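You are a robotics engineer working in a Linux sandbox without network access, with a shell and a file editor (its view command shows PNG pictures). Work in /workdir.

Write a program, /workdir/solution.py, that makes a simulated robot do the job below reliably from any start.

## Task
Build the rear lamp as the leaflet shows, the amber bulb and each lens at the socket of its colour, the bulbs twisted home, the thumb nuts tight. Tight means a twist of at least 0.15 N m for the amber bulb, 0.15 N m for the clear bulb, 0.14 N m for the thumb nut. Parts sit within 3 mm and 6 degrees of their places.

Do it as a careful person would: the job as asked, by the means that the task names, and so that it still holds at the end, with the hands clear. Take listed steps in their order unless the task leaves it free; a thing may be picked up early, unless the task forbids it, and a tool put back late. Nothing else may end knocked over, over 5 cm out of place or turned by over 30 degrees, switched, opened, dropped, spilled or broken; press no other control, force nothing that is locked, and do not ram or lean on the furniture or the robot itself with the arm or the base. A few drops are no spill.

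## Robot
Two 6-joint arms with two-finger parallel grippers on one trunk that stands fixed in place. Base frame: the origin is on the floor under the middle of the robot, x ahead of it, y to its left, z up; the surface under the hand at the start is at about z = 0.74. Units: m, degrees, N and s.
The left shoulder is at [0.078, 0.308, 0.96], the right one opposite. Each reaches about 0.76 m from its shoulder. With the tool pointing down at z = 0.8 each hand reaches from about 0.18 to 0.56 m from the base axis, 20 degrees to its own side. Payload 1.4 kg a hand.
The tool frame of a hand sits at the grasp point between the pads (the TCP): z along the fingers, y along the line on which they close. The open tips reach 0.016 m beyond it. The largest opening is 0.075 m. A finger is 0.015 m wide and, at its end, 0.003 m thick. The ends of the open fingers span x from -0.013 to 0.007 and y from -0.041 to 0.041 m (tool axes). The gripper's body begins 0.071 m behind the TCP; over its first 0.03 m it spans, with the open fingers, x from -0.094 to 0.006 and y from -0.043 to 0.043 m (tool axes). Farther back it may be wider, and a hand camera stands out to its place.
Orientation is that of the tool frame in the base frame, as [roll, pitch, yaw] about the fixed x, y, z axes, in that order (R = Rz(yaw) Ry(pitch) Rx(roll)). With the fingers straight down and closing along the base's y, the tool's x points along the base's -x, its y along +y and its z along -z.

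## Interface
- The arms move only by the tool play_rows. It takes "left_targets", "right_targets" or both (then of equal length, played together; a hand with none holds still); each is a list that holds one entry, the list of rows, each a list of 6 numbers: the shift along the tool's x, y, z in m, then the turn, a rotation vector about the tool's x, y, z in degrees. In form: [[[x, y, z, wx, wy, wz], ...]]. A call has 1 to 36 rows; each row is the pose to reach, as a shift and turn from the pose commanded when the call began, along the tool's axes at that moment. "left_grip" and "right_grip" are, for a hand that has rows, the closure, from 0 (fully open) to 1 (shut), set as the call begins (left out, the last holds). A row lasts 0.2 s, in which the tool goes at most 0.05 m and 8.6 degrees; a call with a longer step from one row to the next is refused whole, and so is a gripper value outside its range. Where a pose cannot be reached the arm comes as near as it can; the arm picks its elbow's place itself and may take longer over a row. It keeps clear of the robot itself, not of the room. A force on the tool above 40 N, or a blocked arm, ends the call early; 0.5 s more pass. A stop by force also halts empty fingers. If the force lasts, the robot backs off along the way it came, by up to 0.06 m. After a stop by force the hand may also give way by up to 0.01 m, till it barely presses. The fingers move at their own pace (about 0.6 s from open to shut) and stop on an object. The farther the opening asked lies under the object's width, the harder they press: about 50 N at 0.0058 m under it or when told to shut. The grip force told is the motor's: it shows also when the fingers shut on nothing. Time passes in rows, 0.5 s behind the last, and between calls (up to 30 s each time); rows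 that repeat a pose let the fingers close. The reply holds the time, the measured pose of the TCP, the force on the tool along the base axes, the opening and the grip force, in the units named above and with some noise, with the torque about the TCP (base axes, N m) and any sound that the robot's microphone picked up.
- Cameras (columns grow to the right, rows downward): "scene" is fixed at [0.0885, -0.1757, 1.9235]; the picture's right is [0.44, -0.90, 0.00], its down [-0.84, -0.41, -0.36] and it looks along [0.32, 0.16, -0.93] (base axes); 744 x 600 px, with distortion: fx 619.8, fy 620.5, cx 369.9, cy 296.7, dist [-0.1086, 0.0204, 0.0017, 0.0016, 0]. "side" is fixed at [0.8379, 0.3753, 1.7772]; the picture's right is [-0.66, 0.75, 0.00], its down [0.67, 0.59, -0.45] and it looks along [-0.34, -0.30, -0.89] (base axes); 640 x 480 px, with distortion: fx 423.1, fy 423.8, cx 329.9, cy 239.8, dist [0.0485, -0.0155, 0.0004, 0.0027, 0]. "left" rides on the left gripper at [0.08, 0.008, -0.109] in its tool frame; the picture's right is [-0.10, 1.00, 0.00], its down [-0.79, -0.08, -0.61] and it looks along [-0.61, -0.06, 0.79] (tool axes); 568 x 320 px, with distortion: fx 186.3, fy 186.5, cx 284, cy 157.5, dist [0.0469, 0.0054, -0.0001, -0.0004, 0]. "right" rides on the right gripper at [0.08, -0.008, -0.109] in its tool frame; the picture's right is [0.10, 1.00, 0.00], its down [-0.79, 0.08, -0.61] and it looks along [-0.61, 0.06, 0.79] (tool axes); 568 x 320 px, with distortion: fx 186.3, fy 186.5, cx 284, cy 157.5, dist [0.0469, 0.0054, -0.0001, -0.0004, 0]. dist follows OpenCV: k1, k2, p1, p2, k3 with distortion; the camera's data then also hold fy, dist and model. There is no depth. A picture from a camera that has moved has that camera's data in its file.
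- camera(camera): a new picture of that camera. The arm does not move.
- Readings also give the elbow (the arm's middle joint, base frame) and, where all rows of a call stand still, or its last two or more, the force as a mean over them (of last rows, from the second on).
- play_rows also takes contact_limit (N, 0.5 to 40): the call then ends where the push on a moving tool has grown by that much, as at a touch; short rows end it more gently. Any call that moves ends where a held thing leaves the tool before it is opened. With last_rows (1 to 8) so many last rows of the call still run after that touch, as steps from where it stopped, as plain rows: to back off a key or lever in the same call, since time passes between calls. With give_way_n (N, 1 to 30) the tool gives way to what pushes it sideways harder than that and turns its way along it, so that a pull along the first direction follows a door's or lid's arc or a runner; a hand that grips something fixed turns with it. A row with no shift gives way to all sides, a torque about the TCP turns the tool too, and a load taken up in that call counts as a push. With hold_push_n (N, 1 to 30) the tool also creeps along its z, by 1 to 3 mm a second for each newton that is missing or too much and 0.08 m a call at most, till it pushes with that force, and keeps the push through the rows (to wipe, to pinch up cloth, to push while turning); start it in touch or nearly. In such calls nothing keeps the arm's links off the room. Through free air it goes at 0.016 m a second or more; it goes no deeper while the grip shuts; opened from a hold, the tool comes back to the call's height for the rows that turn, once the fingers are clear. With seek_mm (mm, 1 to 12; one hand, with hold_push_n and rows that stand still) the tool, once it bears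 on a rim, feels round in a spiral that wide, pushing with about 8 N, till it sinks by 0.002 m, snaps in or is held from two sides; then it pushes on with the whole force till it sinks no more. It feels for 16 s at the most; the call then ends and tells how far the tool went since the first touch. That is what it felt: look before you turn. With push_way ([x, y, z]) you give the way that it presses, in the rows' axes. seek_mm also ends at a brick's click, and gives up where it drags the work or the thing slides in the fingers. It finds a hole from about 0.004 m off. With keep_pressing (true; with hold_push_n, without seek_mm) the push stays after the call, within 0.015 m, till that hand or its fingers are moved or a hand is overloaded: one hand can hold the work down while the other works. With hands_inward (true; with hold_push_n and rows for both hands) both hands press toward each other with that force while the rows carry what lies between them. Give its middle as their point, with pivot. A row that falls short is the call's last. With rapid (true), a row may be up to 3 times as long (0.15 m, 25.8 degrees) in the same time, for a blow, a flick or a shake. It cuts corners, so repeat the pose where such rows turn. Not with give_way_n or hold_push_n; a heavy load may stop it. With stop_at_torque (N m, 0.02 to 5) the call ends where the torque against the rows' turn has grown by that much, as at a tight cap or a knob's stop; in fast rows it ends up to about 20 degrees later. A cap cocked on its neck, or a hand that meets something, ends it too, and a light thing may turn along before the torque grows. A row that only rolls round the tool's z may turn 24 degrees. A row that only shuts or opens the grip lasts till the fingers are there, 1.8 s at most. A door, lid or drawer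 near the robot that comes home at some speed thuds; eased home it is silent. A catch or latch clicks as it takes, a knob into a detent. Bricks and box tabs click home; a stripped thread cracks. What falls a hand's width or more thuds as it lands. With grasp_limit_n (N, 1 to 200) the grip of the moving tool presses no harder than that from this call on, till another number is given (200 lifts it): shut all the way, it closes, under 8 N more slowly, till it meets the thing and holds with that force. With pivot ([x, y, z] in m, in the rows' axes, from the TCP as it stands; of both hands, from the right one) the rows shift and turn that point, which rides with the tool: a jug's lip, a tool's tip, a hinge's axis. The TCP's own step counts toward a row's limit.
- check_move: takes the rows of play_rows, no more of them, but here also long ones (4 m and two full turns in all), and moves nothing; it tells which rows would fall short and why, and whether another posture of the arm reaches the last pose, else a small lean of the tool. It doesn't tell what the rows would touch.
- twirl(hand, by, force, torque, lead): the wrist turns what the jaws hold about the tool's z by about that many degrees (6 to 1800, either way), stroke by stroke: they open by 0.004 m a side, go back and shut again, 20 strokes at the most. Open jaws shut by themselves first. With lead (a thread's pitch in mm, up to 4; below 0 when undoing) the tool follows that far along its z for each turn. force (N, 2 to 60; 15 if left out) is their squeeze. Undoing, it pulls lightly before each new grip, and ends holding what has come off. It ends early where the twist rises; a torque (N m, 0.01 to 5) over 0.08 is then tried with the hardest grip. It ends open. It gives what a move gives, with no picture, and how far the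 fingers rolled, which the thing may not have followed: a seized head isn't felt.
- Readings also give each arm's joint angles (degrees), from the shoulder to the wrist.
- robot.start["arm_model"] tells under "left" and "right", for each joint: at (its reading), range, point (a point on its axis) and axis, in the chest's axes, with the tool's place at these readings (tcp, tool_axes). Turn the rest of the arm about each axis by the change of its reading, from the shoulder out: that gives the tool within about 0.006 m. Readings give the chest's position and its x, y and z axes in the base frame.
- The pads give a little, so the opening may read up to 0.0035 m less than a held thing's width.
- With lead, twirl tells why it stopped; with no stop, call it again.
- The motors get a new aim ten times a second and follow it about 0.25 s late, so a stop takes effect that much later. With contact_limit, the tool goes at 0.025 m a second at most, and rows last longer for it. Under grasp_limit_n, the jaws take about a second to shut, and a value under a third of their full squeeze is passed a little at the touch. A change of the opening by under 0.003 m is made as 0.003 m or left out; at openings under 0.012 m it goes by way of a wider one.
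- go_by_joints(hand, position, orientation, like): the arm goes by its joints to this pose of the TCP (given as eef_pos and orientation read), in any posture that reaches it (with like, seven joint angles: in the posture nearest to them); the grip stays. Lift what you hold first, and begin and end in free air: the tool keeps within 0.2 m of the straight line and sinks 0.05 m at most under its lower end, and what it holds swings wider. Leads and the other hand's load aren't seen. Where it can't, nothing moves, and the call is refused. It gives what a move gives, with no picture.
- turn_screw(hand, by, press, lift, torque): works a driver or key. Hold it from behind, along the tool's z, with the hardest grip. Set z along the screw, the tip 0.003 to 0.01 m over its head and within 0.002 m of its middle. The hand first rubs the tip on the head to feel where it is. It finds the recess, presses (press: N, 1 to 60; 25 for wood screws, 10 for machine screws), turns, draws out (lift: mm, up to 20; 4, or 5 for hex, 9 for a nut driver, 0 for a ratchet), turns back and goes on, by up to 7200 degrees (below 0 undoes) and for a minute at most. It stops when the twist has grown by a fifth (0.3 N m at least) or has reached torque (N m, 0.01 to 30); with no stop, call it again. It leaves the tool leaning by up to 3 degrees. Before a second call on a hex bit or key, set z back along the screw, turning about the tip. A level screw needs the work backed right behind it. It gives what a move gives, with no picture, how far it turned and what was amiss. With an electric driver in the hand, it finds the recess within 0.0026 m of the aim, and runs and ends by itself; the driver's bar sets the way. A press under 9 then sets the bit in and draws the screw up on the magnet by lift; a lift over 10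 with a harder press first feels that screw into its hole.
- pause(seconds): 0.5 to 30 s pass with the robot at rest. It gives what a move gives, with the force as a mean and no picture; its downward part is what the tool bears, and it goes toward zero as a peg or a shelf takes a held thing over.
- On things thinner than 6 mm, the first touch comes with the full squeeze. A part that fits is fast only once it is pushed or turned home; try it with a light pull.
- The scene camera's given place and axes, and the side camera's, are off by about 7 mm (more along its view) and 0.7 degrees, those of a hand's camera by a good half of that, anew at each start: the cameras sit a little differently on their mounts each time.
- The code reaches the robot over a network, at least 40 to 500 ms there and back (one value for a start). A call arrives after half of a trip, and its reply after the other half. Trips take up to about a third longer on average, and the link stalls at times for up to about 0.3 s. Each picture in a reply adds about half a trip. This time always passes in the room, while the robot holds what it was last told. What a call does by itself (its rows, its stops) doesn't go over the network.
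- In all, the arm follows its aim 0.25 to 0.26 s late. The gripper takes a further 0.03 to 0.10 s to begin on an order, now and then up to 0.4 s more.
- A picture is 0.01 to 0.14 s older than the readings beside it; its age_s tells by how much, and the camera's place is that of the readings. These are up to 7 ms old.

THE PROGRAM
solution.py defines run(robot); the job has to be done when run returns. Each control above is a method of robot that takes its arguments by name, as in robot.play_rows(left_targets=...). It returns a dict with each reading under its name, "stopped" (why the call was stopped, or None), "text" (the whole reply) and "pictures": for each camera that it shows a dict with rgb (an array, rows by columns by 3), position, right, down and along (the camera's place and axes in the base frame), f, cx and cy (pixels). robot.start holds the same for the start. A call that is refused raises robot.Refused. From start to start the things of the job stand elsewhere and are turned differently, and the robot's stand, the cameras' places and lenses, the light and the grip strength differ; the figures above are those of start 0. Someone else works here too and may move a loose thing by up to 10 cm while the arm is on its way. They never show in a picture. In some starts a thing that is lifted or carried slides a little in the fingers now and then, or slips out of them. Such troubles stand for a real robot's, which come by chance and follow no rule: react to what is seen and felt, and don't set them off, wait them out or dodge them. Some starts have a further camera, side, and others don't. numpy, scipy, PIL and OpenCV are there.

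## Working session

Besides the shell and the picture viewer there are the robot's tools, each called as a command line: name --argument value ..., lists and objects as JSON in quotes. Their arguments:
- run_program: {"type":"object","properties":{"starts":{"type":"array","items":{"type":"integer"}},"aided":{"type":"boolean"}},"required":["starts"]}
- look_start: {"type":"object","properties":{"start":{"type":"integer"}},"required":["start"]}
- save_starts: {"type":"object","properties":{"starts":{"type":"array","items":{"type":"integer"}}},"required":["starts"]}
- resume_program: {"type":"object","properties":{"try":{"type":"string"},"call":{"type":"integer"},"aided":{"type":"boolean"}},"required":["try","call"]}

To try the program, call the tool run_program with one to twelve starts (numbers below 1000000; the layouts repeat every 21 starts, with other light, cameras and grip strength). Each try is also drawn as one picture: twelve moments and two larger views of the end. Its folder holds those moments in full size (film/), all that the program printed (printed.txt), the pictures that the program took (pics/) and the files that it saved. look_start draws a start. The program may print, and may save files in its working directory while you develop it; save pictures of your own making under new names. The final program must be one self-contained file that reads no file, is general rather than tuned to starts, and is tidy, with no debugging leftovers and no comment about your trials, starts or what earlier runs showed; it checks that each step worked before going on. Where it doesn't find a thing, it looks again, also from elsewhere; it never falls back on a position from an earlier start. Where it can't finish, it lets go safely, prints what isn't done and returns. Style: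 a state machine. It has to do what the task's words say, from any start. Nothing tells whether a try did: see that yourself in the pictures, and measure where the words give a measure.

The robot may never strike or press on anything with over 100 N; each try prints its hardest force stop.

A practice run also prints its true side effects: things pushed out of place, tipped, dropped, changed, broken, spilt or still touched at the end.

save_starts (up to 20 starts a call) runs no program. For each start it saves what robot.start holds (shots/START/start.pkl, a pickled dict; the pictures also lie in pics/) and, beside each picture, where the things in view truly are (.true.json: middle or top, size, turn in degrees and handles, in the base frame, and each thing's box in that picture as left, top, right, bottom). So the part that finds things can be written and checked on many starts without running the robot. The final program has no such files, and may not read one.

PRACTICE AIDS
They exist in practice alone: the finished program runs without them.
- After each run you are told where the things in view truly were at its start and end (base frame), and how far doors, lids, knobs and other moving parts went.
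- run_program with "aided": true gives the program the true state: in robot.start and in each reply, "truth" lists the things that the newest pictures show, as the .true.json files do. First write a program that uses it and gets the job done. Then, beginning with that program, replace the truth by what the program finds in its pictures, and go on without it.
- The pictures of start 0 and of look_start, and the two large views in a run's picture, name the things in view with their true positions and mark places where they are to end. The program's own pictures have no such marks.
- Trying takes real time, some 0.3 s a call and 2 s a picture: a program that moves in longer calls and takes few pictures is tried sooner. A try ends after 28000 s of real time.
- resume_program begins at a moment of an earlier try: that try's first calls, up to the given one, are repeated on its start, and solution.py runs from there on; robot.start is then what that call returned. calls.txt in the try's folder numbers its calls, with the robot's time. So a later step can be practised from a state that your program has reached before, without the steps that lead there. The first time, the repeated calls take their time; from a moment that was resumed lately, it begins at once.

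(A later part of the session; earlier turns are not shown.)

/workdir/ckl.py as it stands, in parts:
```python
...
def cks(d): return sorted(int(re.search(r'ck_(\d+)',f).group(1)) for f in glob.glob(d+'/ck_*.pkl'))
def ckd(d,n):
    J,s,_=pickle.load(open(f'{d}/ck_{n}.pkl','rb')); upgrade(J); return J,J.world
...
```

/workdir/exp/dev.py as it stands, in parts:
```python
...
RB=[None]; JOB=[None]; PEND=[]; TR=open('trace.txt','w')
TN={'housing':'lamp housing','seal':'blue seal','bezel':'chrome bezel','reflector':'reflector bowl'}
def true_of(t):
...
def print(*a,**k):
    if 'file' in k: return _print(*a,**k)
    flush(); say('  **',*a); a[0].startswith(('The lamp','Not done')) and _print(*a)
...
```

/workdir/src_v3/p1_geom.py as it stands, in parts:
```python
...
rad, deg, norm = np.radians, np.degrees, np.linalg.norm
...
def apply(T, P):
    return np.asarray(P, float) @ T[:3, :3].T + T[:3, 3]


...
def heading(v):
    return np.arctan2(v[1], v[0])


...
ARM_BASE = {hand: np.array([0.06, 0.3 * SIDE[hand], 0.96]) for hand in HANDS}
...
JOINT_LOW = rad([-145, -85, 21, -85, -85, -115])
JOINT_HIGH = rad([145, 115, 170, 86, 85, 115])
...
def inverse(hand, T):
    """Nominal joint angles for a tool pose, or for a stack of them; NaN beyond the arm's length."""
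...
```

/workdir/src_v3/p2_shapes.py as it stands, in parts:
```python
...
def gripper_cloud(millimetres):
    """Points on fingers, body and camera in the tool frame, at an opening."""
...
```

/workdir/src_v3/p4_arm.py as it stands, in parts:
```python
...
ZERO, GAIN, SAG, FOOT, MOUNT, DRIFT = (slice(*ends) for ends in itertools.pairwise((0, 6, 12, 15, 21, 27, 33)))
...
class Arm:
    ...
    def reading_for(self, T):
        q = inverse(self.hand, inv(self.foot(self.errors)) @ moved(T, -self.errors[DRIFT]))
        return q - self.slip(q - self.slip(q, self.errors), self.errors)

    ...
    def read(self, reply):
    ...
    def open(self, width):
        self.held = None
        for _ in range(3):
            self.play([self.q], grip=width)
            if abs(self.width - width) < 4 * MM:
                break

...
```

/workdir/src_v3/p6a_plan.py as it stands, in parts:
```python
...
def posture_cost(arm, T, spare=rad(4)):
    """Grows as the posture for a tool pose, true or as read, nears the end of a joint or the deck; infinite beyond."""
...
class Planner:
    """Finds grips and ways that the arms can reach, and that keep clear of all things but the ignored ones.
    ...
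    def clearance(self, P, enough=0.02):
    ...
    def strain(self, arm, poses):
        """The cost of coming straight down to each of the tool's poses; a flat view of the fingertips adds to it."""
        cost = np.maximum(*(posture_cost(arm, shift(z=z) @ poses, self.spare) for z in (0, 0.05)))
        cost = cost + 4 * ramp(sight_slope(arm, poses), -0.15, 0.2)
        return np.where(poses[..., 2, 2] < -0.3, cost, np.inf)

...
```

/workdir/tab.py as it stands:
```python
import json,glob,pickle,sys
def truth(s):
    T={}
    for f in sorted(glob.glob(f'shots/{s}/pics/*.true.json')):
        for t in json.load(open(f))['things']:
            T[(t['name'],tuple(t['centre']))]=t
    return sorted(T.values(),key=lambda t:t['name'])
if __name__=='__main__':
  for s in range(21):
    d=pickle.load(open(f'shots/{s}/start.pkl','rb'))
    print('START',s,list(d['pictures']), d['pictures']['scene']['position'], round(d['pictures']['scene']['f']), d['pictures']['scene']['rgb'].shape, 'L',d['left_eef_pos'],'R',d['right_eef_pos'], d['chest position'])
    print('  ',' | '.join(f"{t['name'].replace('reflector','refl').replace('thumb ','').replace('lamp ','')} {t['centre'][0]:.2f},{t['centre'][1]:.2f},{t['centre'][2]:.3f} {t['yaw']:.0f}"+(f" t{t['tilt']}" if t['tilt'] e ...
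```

```bash
cd /workdir; for s in 5 8 9 10; do echo == $s; grep -B19 -A9 -m1 "grip on the seated" runs/053_start$s/log.txt | cut -c1-160; done
```

```text
== 5
  pick amber bulb [422.9 414.1 751. ] left cost 3.6 lean 42 pitch 40 -> [412.   -3.9 756.5]
  L254 amber bulb 0.74>0.80/68e[1,4,-1]t81/80
FETCH amber bulb @255 t491
  pick amber bulb [423.4 422.  750.4] left cost 3.6 lean 45 pitch 35 -> [411.9  -4.2 756.5]
  L257 amber bulb 0.82/73e[2,5,-1]t81/81
  L259 amber bulb 0.82/71e[2,4,0]t81/80
  settled [-1.   0.   0.3] 0
  shut 23.9 28.4 z20
  L264 amber bulb 0.61/41e[2,2,1]t82/72
FIT amber bulb @264 t500
  L267 housing 0.88/304e[4,-6,0] | amber bulb 0.75/43e[5,-8,-8]t11/1
  L269 housing 0.89/373e[4,-6,0] | amber bulb 0.66/43e[5,-7,-10]t12/1
  settled [ 0.1  0.7 -0. ] 2
  release amber bulb off [-1.7 -2.2  4.5] tilt 0.9 F [ 0.5 -0.2  4.1]
TURN amber bulb @275 t527
  turn amber bulb right 0 150 -70
  L279 housing 0.80/315e[4,-6,0]
  L281 housing 0.79~0.80/330e[3,-5,0]
  shut 0.0 38.5 z79
  ** turn: the grip on the seated amber bulb is 0 mm wide
RECOVER amber bulb @284 t550
  torque 3 w 0.0 turned 0
INSPECT housing @286 t553
  L289 housing 0.81~0.81/468e[4,-6,0]
INSPECT amber bulb @289 t558
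  L291 housing 0.86/558e[4,-5,0] | amber bulb 0.80>0.83/48e[5,-4,1]t43/82
FETCH amber bulb @291 t561
  pick clear bulb [364.3 170.  750.2] left cost 4.3 lean 11 pitch 75 -> [424.  436.6 747.7]
  L296 housing 0.79/302e[4,-5,0] | clear bulb 0.73~0.70/76e[2,-5,-2]t82/88
== 8
  release amber bulb off [ 1.9  0.  -0.3] tilt 0.5 F [0.6 0.8 2.4]
  L257 housing? 0.19/460e[4,-4,0] | amber bulb 0.85>0.93/58e[3,-1,-1]t81/89
FETCH amber bulb @257 t482
  pick amber bulb [374.2 167.7 750.3] right cost 4.2 lean 44 pitch 45 -> [378.  -60.3 756.5]
  L265 housing? 0.17/187e[4,-4,0] | amber bulb 0.80/80e[3,-1,-1]t81/88
  L267 housing? 0.28/160e[4,-4,0] | amber bulb 0.82/78e[3,0,-1]t81/89
  settled [ 1.  -1.4 -0.9] 0
  shut 24.2 25.7 z17
  L273 amber bulb 0.73/45e[5,0,2]t82/91
FIT amber bulb @273 t516
  L276 nut 1.00/30e[4,-1,0] | housing 0.15>0.78/415e[2,-2,0] | amber bulb 0.65/45e[3,0,-6]t11/1
  L278 nut 1.00/43e[4,-1,0] | housing 0.79/627e[3,-2,0] | amber bulb? 0.40>0.83/46e[4,-1,-6]t7/6
  settled [ 0.4  1.1 -2.7] 5
  release amber bulb off [-0.5  0.3  7.5] tilt 2.0 F [-3.1 -6.7  5.7]
TURN amber bulb @287 t550
  turn amber bulb right 0 153 -67
  L289 housing 0.76~0.76/578e[3,-2,0]
  L291 housing 0.73~0.73/627e[3,-2,0]
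  shut 0.0 39.6 z64
  ** turn: the grip on the seated amber bulb is 0 mm wide
RECOVER amber bulb @294 t560
  torque 3 w 0.0 turned 0
INSPECT housing @296 t564
  L301 housing 0.89~0.89/426e[5,2,0]
INSPECT amber bulb @301 t579
  L306 housing 0.83/340e[3,-1,0] | nut 1.00/42e[4,-1,0] | amber bulb 0.33>0.69/58e[10,-3,-3]t44/84
FETCH amber bulb @306 t594
  pick amber bulb [354.3 -17.4 780.3] left cost 7.8 lean 49 pitch 35 -> [351.9 -27.8 756.7]
  L314 housing 0.80/379e[2,-1,0] | amber bulb 0.19>0.81/70e[14,-13,2]t44/79
== 9
  astray 0.89 d0.7 [ 0.4 -0.5 -0.2] t0
  L334 red lens 0.80/155e[1,1,0] | nut 0.95/35e[2,1,0] | housing 0.88/348e[2,1,0] | refl 0.89~0.89/180e[2,1,0]
FETCH amber bulb @334 t703
  pick amber bulb [420.6 344.2 749.7] left cost 3.3 lean 45 pitch 35 -> [433.2  90.2 756.5]
  L339 seal 0.97/359e[3,1,0] | amber bulb 0.80/78e[4,0,-1]t82/81
  L341 seal 0.91/378e[3,1,0] | amber bulb 0.84/75e[5,-1,-1]t82/81
  settled [0.5 0.9 0.6] 2
  shut 23.8 27.3 z19
  L348 amber bulb 0.75/45e[7,-3,-1]t82/81
FIT amber bulb @348 t732
  L351 housing 0.94/240e[2,1,0] | amber bulb 0.74/46e[3,2,-9]t2/1
  settled [ 0.   0.3 -2.9] 0
  L353 housing 0.91/296e[2,1,0] | amber bulb 0.80/45e[2,2,-12]t1/0
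  release amber bulb off [-3.  -3.2  3.3] tilt 0.8 F [0.  0.7 2.1]
TURN amber bulb @357 t751
  turn amber bulb left 0 81 -139
  L360 housing 0.78~0.79/549e[1,1,0]
  L362 housing 0.70~0.71/568e[2,2,0]
  shut 0.0 39.0 z81
  ** turn: the grip on the seated amber bulb is 0 mm wide
RECOVER amber bulb @365 t766
  torque 9 w 0.0 turned 0
INSPECT housing @367 t770
  L370 housing 0.81~0.81/364e[2,0,0]
INSPECT amber bulb @370 t776
  L372 housing 0.83/444e[2,1,0] | amber bulb 0.41>0.66/55e[5,-6,-4]t44/82
FETCH amber bulb @372 t778
  pick clear bulb [489.5 446.  751. ] left cost 4.0 lean 44 pitch 45 -> [447.1 -56.9 756.2]
  L375 seal 0.93/244e[3,1,0] | clear bulb 0.69~0.68/98e[3,1,0]t82/88
== 10
  release clear bulb off [-0.1  0.   0. ] tilt 0.2 F [-0.6  0.7  2.6]
  L295 housing 0.90/161e[0,2,0] | nut 1.00/41e[0,3,0] | clear bulb 0.71>0.77/81e[1,3,0]t82/89
FETCH clear bulb @295 t608
  pick clear bulb [ 337.2 -120.   751. ] right cost 7.6 lean 39 pitch 50 -> [ 487.  -140.7  756.2]
  L301 housing 0.82/220e[0,2,0] | nut? 0.50/52e[0,3,0] | clear bulb 0.56>0.63/91e[3,5,-2]t82/82
  L303 housing 0.80/167e[0,2,0] | nut? 0.49/54e[0,3,0] | clear bulb 0.62~0.62/93e[4,5,-3]t82/82
  settled [-0.7 -0.1 -0.1] 2
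  shut 23.9 27.6 z19
  L310 clear bulb 0.60~0.60/70e[1,7,-2]t83/90
FIT clear bulb @310 t644
  L313 housing 0.83/311e[0,2,0] | clear bulb? 0.49~0.46/72e[1,4,-4]t8/0
  L315 housing 0.89/380e[0,2,0] | clear bulb? 0.39>0.57/69e[0,4,-4]t7/1
  settled [-0.4 -0.4  0.1] 5
  release clear bulb off [ 1.8 -2.2  8.7] tilt 2.0 F [-4.3 -1.6  6. ]
TURN clear bulb @324 t673
  turn clear bulb right 0 130 -90
  L328 nut 1.00/40e[0,3,0] | housing 0.85/321e[0,2,0]
  L330 nut 1.00/52e[0,3,0] | housing 0.82/326e[0,2,0]
  shut 0.0 14.2 z60
  ** turn: the grip on the seated clear bulb is 0 mm wide
RECOVER clear bulb @335 t692
  torque 5 w 0.0 turned 0
INSPECT housing @337 t695
  L340 nut 1.00/34e[0,3,0] | housing 0.90/390e[0,1,0]
INSPECT clear bulb @340 t700
  L342 housing 0.80/356e[1,2,0] | bezel 0.88/65e[0,3,0] | red lens 0.86/113e[0,3,0] | nut 1.00/37e[0,4,0] | clear bulb 0.45>0.70/80e[-2,5,2]t43/78
FETCH clear bulb @342 t702
  pick clear bulb [ 482.2 -151.2  784.5] right cost 4.1 lean 48 pitch 30 -> [ 487.6 -140.2  756.1]
  L345 housing 0.84/246e[0,3,0] | nut 1.00/44e[0,4,0] | clear bulb 0.50>0.57/78e[-1,4,-2]t43/81
```

```bash
cd /workdir; cat > ml2.py <<'EOF'
import sys,cv2,numpy as np,glob
# crops of L pictures: x0,y0,x1,y1 (orig px) scale RUN:CALL ...
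x0,y0,x1,y1=map(int,sys.argv[1].split(',')); cols=int(sys.argv[2]); W=1500//cols; ims=[]
for a in sys.argv[3:]:
    r,n=a.split(':'); im=cv2.imread(f'runs/{r}/L_{n}.jpg')[2*y0:2*y1,2*x0:2*x1][::-1,::-1]
    im=cv2.resize(im,(W,W*(y1-y0)//(x1-x0)),interpolation=cv2.INTER_CUBIC); cv2.putText(im,a,(3,18),0,.6,(0,255,255),2); ims.append(im)
while len(ims)%cols: ims.append(ims[0]*0)
cv2.imwrite('v/m.jpg',np.vstack([np.hstack(ims[i:i+cols]) for i in range(0,len(ims),cols)]))
EOF
python3 ml2.py 214,60,354,190 4 053_start9:341 053_start9:348 053_start9:351 053_start9:353 053_start5:259 053_start5:264 053_start5:267 053_start5:269 053_start8:267 053_start8:273 053_start8:276 053_start8:278; sed -n '/^34[2-9] \|^35[0-7] /p' runs/053_start9/trace.txt
```

```text
342 l glide pick_up tcp [412.4 359.7  21. ] inH [344.4  -3.9  19.8] lag  w 40.3 0.1 [-0.2  0.7  2.3] -0.02
343 l settle pick_up tcp [412.9 360.1  20.3] inH [344.7  -4.5  19.1] lag  w 40.3 0.1 [-0.1 -0.6  2.1] 0.08
344 l settle pick_up tcp [411.4 358.9  19.2] inH [343.6  -2.8  18.1] lag  w 40.3 0.1 [ 0.2 -0.8  2.5] 0.08
345 l shut pick_up tcp [411.5 358.5  19.1] inH [343.2  -2.9  18. ] lag  w 24.5 8.2 [-1.3 -1.4  0.2] 0.03
346 l shut pick_up tcp [411.2 358.1  19. ] inH [342.8  -2.6  17.9] lag  w 23.8 27.3 [-1.1 -0.8 -0.2] 0.0
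347 l glide rise tcp [409.5 357.1  65.7] inH [304.3 -22.3  51.6] lag  w 23.8 27.3 [-0.7  0.6 -3.1] 0.03
349 l travel go tcp [423.   90.1 154.2] inH [ 80.    6.9 106.9] lag  w 23.8 27.6 [-3.9  5.1 -0.3] 0.02
350 l travel go tcp [430.5  82.2 119.9] inH [71.  -0.5 72.6] lag  w 23.8 27.2 [-3.7  4.9  0.5] 0.07
352 l glide fit tcp [428.6  84.5  84.2] inH [74.3  0.8 35.2] lag  w 23.8 27.7 [-0.9  1.   2.3] -0.01
354 l sink feel_in tcp [430.3  82.9  72.3] inH [72.4 -1.1 21.6] lag  w 23.8 27.4 [0.1 0.9 1.9] -0.05
355 l glide fit tcp [431.9  81.7  66.9] inH [71.  -3.2 16.3] lag  w 23.8 27.6 [0.  0.7 2.1] 0.0
356 l open let_go tcp [432.4  81.5  66.6] inH [65.7  1.1 66. ] lag  w 35.6 0.1 [ 0.2 -1.3  0.5] 0.0
357 l glide rise tcp [431.3  82.6 113.6] inH [ 67.    2.2 113. ] lag  w 35.6 0.1 [ 0.1 -0.1 -1.9] 0.02
```

View /workdir/v/m.jpg

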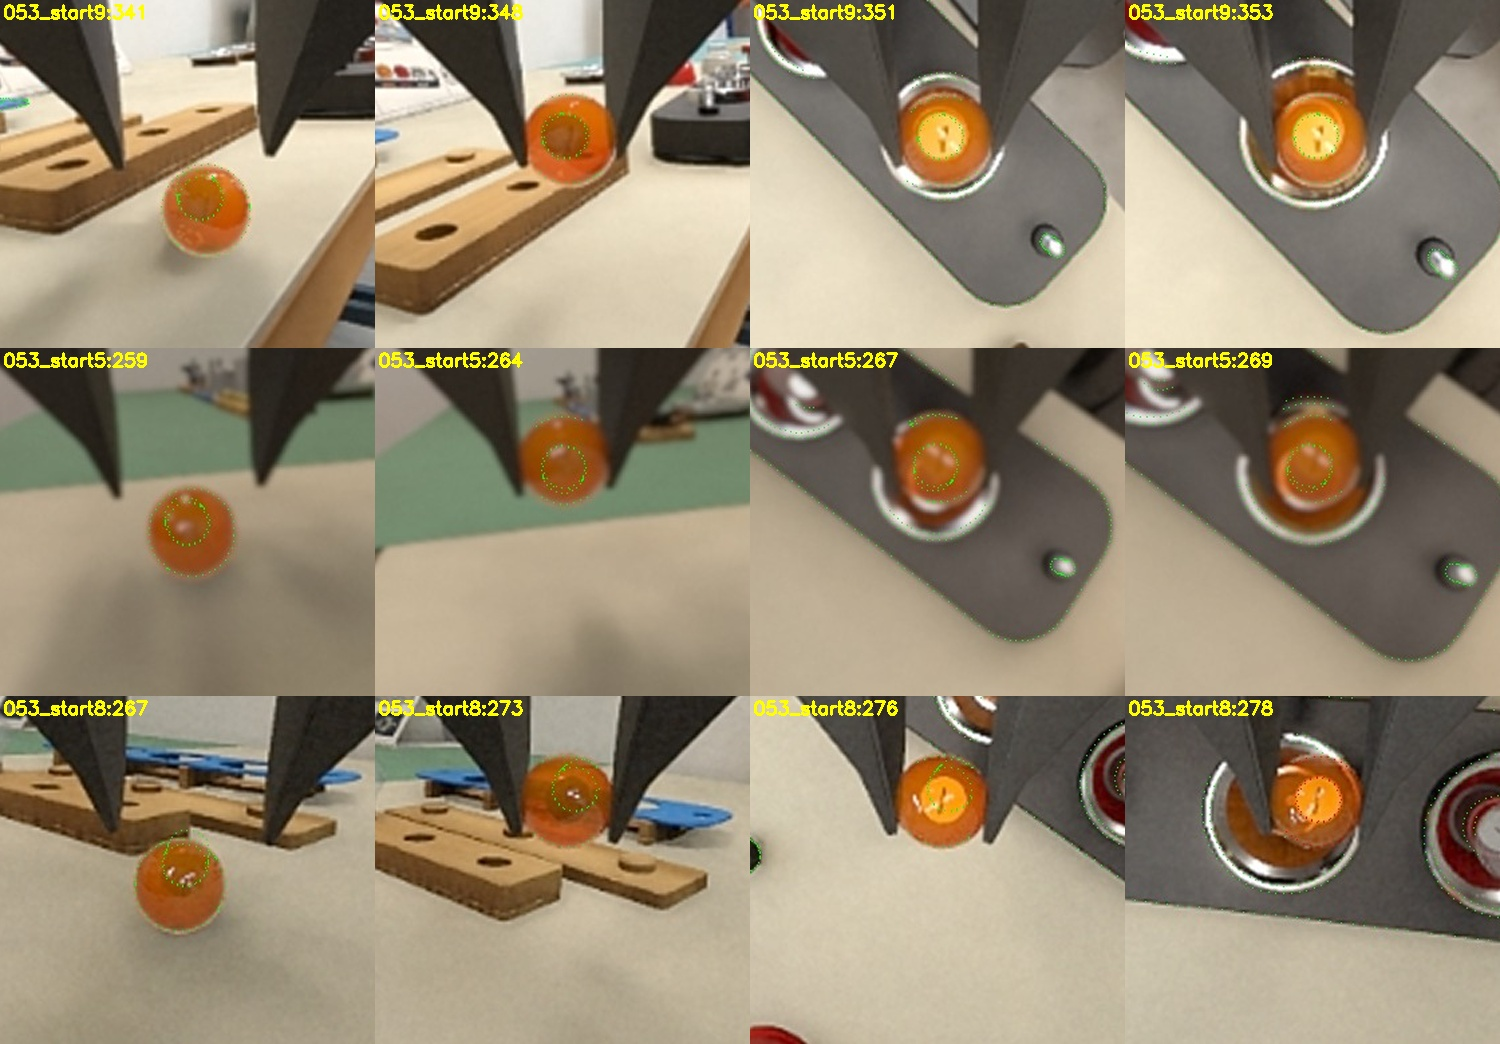

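```bash
cd /workdir; cat > t25.py <<'EOF'
import glob,re,sys
for d in sorted(sum((glob.glob(f'runs/{r}_*') for r in sys.argv[1:]),[])):
    L=open(d+'/log.txt').read().split('\n'); pick=''
    for i,l in enumerate(L):
        if l.startswith('  pick'): pick=l
        if l.startswith('FIT') and 'bulb' in l:
            j=next(k for k in range(i+1,len(L)) if L[k][:1].isupper() or k==len(L)-1); k2=next((k for k in range(j+1,len(L)) if L[k][:1].isupper()),j)
            B=L[i:j]; see=[m for x in B for m in re.findall(r'bulb\?? \S+',x) if '/' in m]; H=[m for x in B for m in re.findall(r'housing\?? \S+',x)]
            res='NOTIN' if any('**' in x for x in B) else 'MISS' if any('**' in x for x in L[j:k2]) else 'ok'
            print(d[5:].replace('start',''),l.split()[1][0],re.search(r'lean \d+ pitch -?\d+',pick).group(0).replace('lean ','L').replace(' pitch ','p'),see[-1][4:] if see else '','H',H[-1].split('e')[-1] if H else '','stirs',sum('stir' in x for x in B),'looks',len(see),res)
EOF
python3 t25.py 049 050 053
```

```text
049_2 a L0p0  0.62/53e[-4,2,-3]t2/1 H [-4,2,0] stirs 0 looks 2 ok
049_2 c L30p50  0.91/47e[-5,3,-3]t1/1 H [-5,2,0] stirs 0 looks 2 ok
049_2 c L34p45 ? 0.48>0.48/50e[-2,-3,-1]t2/0 H [-4,2,0] stirs 6 looks 4 NOTIN
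049_2 c L34p45  0.71/47e[0,1,0]t4/1 H [-5,2,0] stirs 6 looks 4 NOTIN
049_3 a L38p50  0.84/45e[0,2,-4]t0/2 H [-1,2,0] stirs 0 looks 2 ok
049_3 c L22p60 ? 0.42>0.58/46e[2,1,1]t3/0 H [-1,2,0] stirs 0 looks 2 ok
049_4 a L42p40  0.91/43e[1,2,-6]t2/1 H [0,1,0] stirs 1 looks 2 ok
049_4 c L38p50  0.72/47e[3,-3,0]t3/1 H [0,1,0] stirs 4 looks 3 ok
049_6 c L28p50  0.57~0.73/47e[-1,2,-3]t15/1 H [1,0,0] stirs 6 looks 4 NOTIN
049_6 c L28p50  H  stirs 0 looks 0 NOTIN
049_6 a L33p50  0.86/46e[2,-3,-7]t1/1 H [1,-1,0] stirs 0 looks 2 ok
049_6 c L42p40  0.88/46e[1,-1,-2]t1/3 H [1,-1,0] stirs 0 looks 2 ok
050_2 a L0p0  0.61/49e[0,-1,-2]t1/0 H [0,-2,0] stirs 1 looks 2 ok
050_2 c L46p40  0.73/63e[1,-1,-3]t2/1 H [0,-1,0] stirs 0 looks 2 ok
050_2 c L42p45 ? 0.53>0.54/70e[2,-2,-2]t10/10 H [1,-2,0] stirs 0 looks 2 ok
050_3 c L9p5  0.57~0.52/69e[0,-1,-2]t1/1 H [-1,-1,0] stirs 0 looks 2 ok
050_3 a L38p50  0.75/45e[0,-2,-4]t1/2 H [0,-2,0] stirs 0 looks 2 ok
050_3 c L29p60  0.62/65e[-1,1,-4]t1/0 H [0,-1,0] stirs 1 looks 2 ok
050_4 a L42p40  0.92/41e[-1,3,-6]t2/0 H [-3,2,0] stirs 1 looks 2 ok
050_4 c L42p40  0.63/61e[-2,1,2]t1/2 H [-3,1,0] stirs 1 looks 2 ok
050_4 c L45p35  0.70/60e[-1,2,-2]t2/1 H [-2,1,0] stirs 0 looks 2 ok
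050_6 c L15p15  0.61/67e[4,-2,-1]t1/0 H [3,0,0] stirs 1 looks 2 ok
050_6 c L42p35  0.64/57e[2,0,-1]t1/1 H [3,1,0] stirs 1 looks 2 ok
050_6 a L42p40  0.83/43e[3,-3,-8]t4/3 H [2,-2,0] stirs 1 looks 2 ok
053_10 a L42p40  0.87/43e[1,5,-10]t1/1 H [0,3,0] stirs 0 looks 2 ok
053_10 c L48p35  0.74/62e[-1,3,-3]t1/0 H [-1,3,0] stirs 0 looks 2 ok
053_10 c L39p50 ? 0.39>0.57/69e[0,4,-4]t7/1 H [0,2,0] stirs 0 looks 2 MISS
053_10 c L47p35  0.76/61e[0,3,-1]t1/1 H [1,2,0] stirs 1 looks 2 ok
053_11 c L44p40  0.73/58e[0,1,-1]t2/0 H [1,-1,0] stirs 0 looks 2 ok
053_11 c L36p50  0.62/59e[1,-2,-4]t1/2 H [0,-2,0] stirs 0 looks 2 ok
053_11 a L42p40  0.64/43e[0,0,-7]t1/1 H [1,-2,0] stirs 0 looks 2 ok
053_5 c L15p15  0.59~0.35/67e[4,-7,-1]t1/1 H [3,-6,0] stirs 1 looks 2 ok
053_5 a L45p35  0.66/43e[5,-7,-10]t12/1 H [4,-6,0] stirs 0 looks 2 MISS
053_5 c L42p40  0.59~0.59/57e[6,-6,-8]t1/1 H [4,-6,0] stirs 0 looks 2 ok
053_5 a L43p45  0.86/44e[7,-7,-5]t2/1 H [5,-5,0] stirs 0 looks 2 ok
053_7 a L34p45  0.77/45e[3,4,-7]t6/4 H [2,3,0] stirs 0 looks 2 ok
053_7 c L42p40  0.64/61e[2,4,0]t2/2 H [0,2,0] stirs 1 looks 2 ok
053_7 c L45p35  0.70/58e[3,5,-3] H [3,5,0] stirs 0 looks 2 ok
053_8 c L30p50  0.75/67e[4,-1,-4]t1/1 H [3,-1,0] stirs 0 looks 2 ok
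053_8 a L44p45 ? 0.40>0.83/46e[4,-1,-6]t7/6 H [3,-2,0] stirs 0 looks 2 MISS
053_8 c L0p0  0.63/67e[4,-3,-1]t1/1 H [5,-3,0] stirs 1 looks 2 ok
053_9 a L45p35  0.80/45e[2,2,-12]t1/0 H [2,1,0] stirs 0 looks 2 MISS
053_9 c L44p45  0.62/61e[2,1,0]t2/2 H [2,1,0] stirs 1 looks 2 ok
053_9 c L42p45  0.74/57e[3,1,-2]t1/0 H [3,2,0] stirs 0 looks 2 ok
```

```bash
cd /workdir; cat > t26.py <<'EOF'
from ckl import *
d='runs/053_start5'; J,w=ckd(d,cks(d)[-1]); p=w.seal; a=w.arms[0]
print(p.T[:3,3]*1e3,deg(heading(p.T[:3,0])),a.errors[FOOT][:3]*1e3,ARM_BASE)
P=Planner(w,p,lenient=True)
for g,pit in zip(p.grips,np.repeat(range(-30,61,3),2)):
    for sp in p.spins:
        T=p.T@sp@g.tool; q=a.reading_for(T)
        if not np.isnan(q).any():
            c=gripper_cloud(27); e=c[:,2]>-.02
            print(pit,deg(q),'true',deg(inverse('left',T)),'cost',P.strain(a,T[None]),posture_cost(a,T,0),'tip %.1f rest %.1f'%(P.clearance(apply(T,c[e]))*1e3,P.clearance(apply(T,c[~e]))*1e3))
print(deg(JOINT_LOW),deg(JOINT_HIGH))
import tab
for s in range(21):
    t=tab.truth(s); print(s,[(round(float(norm(np.array(u['centre'][:2])-(0.06,0.3*np.sign(u['centre'][1])))),3),u['yaw']) for u in t if u['name'] in('blue seal','chrome bezel')],end=' | ')
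EOF
python3 t26.py 2>&1 | tail -30
```

```text
[774.8 262.4 756.9] 64.06290892882771 [-1.4 -9.2  3.7] {'left': array([0.1, 0.3, 1. ]), 'right': array([ 0.1, -0.3,  1. ])}
57 [-1.1 85.  29.4 11.9 21.5 12.6] true [-1.7 83.6 32.5  9.4 20.1 13.9] cost [inf] inf tip 2.8 rest 5.6
60 [-0.8 81.8 38.3  3.1 22.4 11.6] true [-1.5 80.8 40.7  0.9 21.  12.9] cost [4.3] 1.3574541316092283 tip 2.8 rest -3.0
[-145.  -85.   21.  -85.  -85. -115.] [145. 115. 170.  86.  85. 115.]
0 [(0.59, -89.0), (0.529, -100.0)] | 1 [(0.679, -112.0), (0.638, -90.0)] | 2 [(0.67, -63.0), (0.637, -97.0)] | 3 [(0.513, -93.0), (0.5, -93.0)] | 4 [(0.619, -88.0), (0.677, -107.0)] | 5 [(0.712, -116.0), (0.611, -85.0)] | 6 [(0.634, -78.0), (0.589, -88.0)] | 7 [(0.657, -95.0), (0.637, -88.0)] | 8 [(0.53, -85.0), (0.552, -92.0)] | 9 [(0.651, -96.0), (0.674, -94.0)] | 10 [(0.549, -103.0), (0.538, -91.0)] | 11 [(0.653, -93.0), (0.614, -91.0)] | 12 [(0.636, -98.0), (0.652, -97.0)] | 13 [(0.55, -91.0), (0.605, -111.0)] | 14 [(0.639, -63.0), (0.614, -87.0)] | 15 [(0.615, -102.0), (0.619, -94.0)] | 16 [(0.61, -92.0), (0.647, -96.0)] | 17 [(0.536, -84.0), (0.535, -99.0)] | 18 [(0.624, -92.0), (0.62, -76.0)] | 19 [(0.656, -85.0), (0.641, -91.0)] | 20 [(0.619, -92.0), (0.626, -85.0)] | 
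```

```bash
cd /workdir && wc -l src/*.py && ls
```

```text
   170 src/p1_geom.py
   208 src/p2_shapes.py
   331 src/p3_vision.py
   277 src/p4_arm.py
    72 src/p4b_survey.py
   312 src/p5a_parts.py
   215 src/p5b_world.py
   225 src/p6a_plan.py
    99 src/p6b_drag.py
   341 src/p7_hands.py
   261 src/p8_job.py
  2511 total
__pycache__
a1.py
a2.py
b1.pkl
b1.py
b2.pkl
b2.py
b3.py
b4.py
b5.pkl
b5.py
b6.pkl
b6.py
b6v.py
b7.py
bias.py
build.py
ck
ckl.py
d1.py
e1.pkl
e1.py
e2.py
e3.py
e4.py
e5.py
e6.py
ed.py
ed1.py
exp
f1.py
fw.py
geo.py
k0.py
kin.py
last.sh
lib.py
looks.py
ml.py
ml2.py
mont.py
o1.txt
o2.txt
off.py
pics
pr.py
pr2.py
probe2.pkl
q1.py
q2.py
q3.py
q4.py
r1.py
r2.py
r3.py
r4.py
runs
s1.py
shots
snaps.py
solution.py
src
src_v1
src_v2
src_v3
start0
t1.py
t10.py
t11.py
t12.py
t13.py
t14.py
t15.py
t16.py
t17.py
t18.pkl
t18.py
t19.py
t2.pkl
t2.py
t20.py
t21.py
t22.py
t23.py
t24.py
t25.py
t26.py
t3.pkl
t3.py
t4.pkl
t4.py
t5.py
t6.py
t7.py
t8.py
t9.py
tab.py
tr.sh
v
vis.py
```

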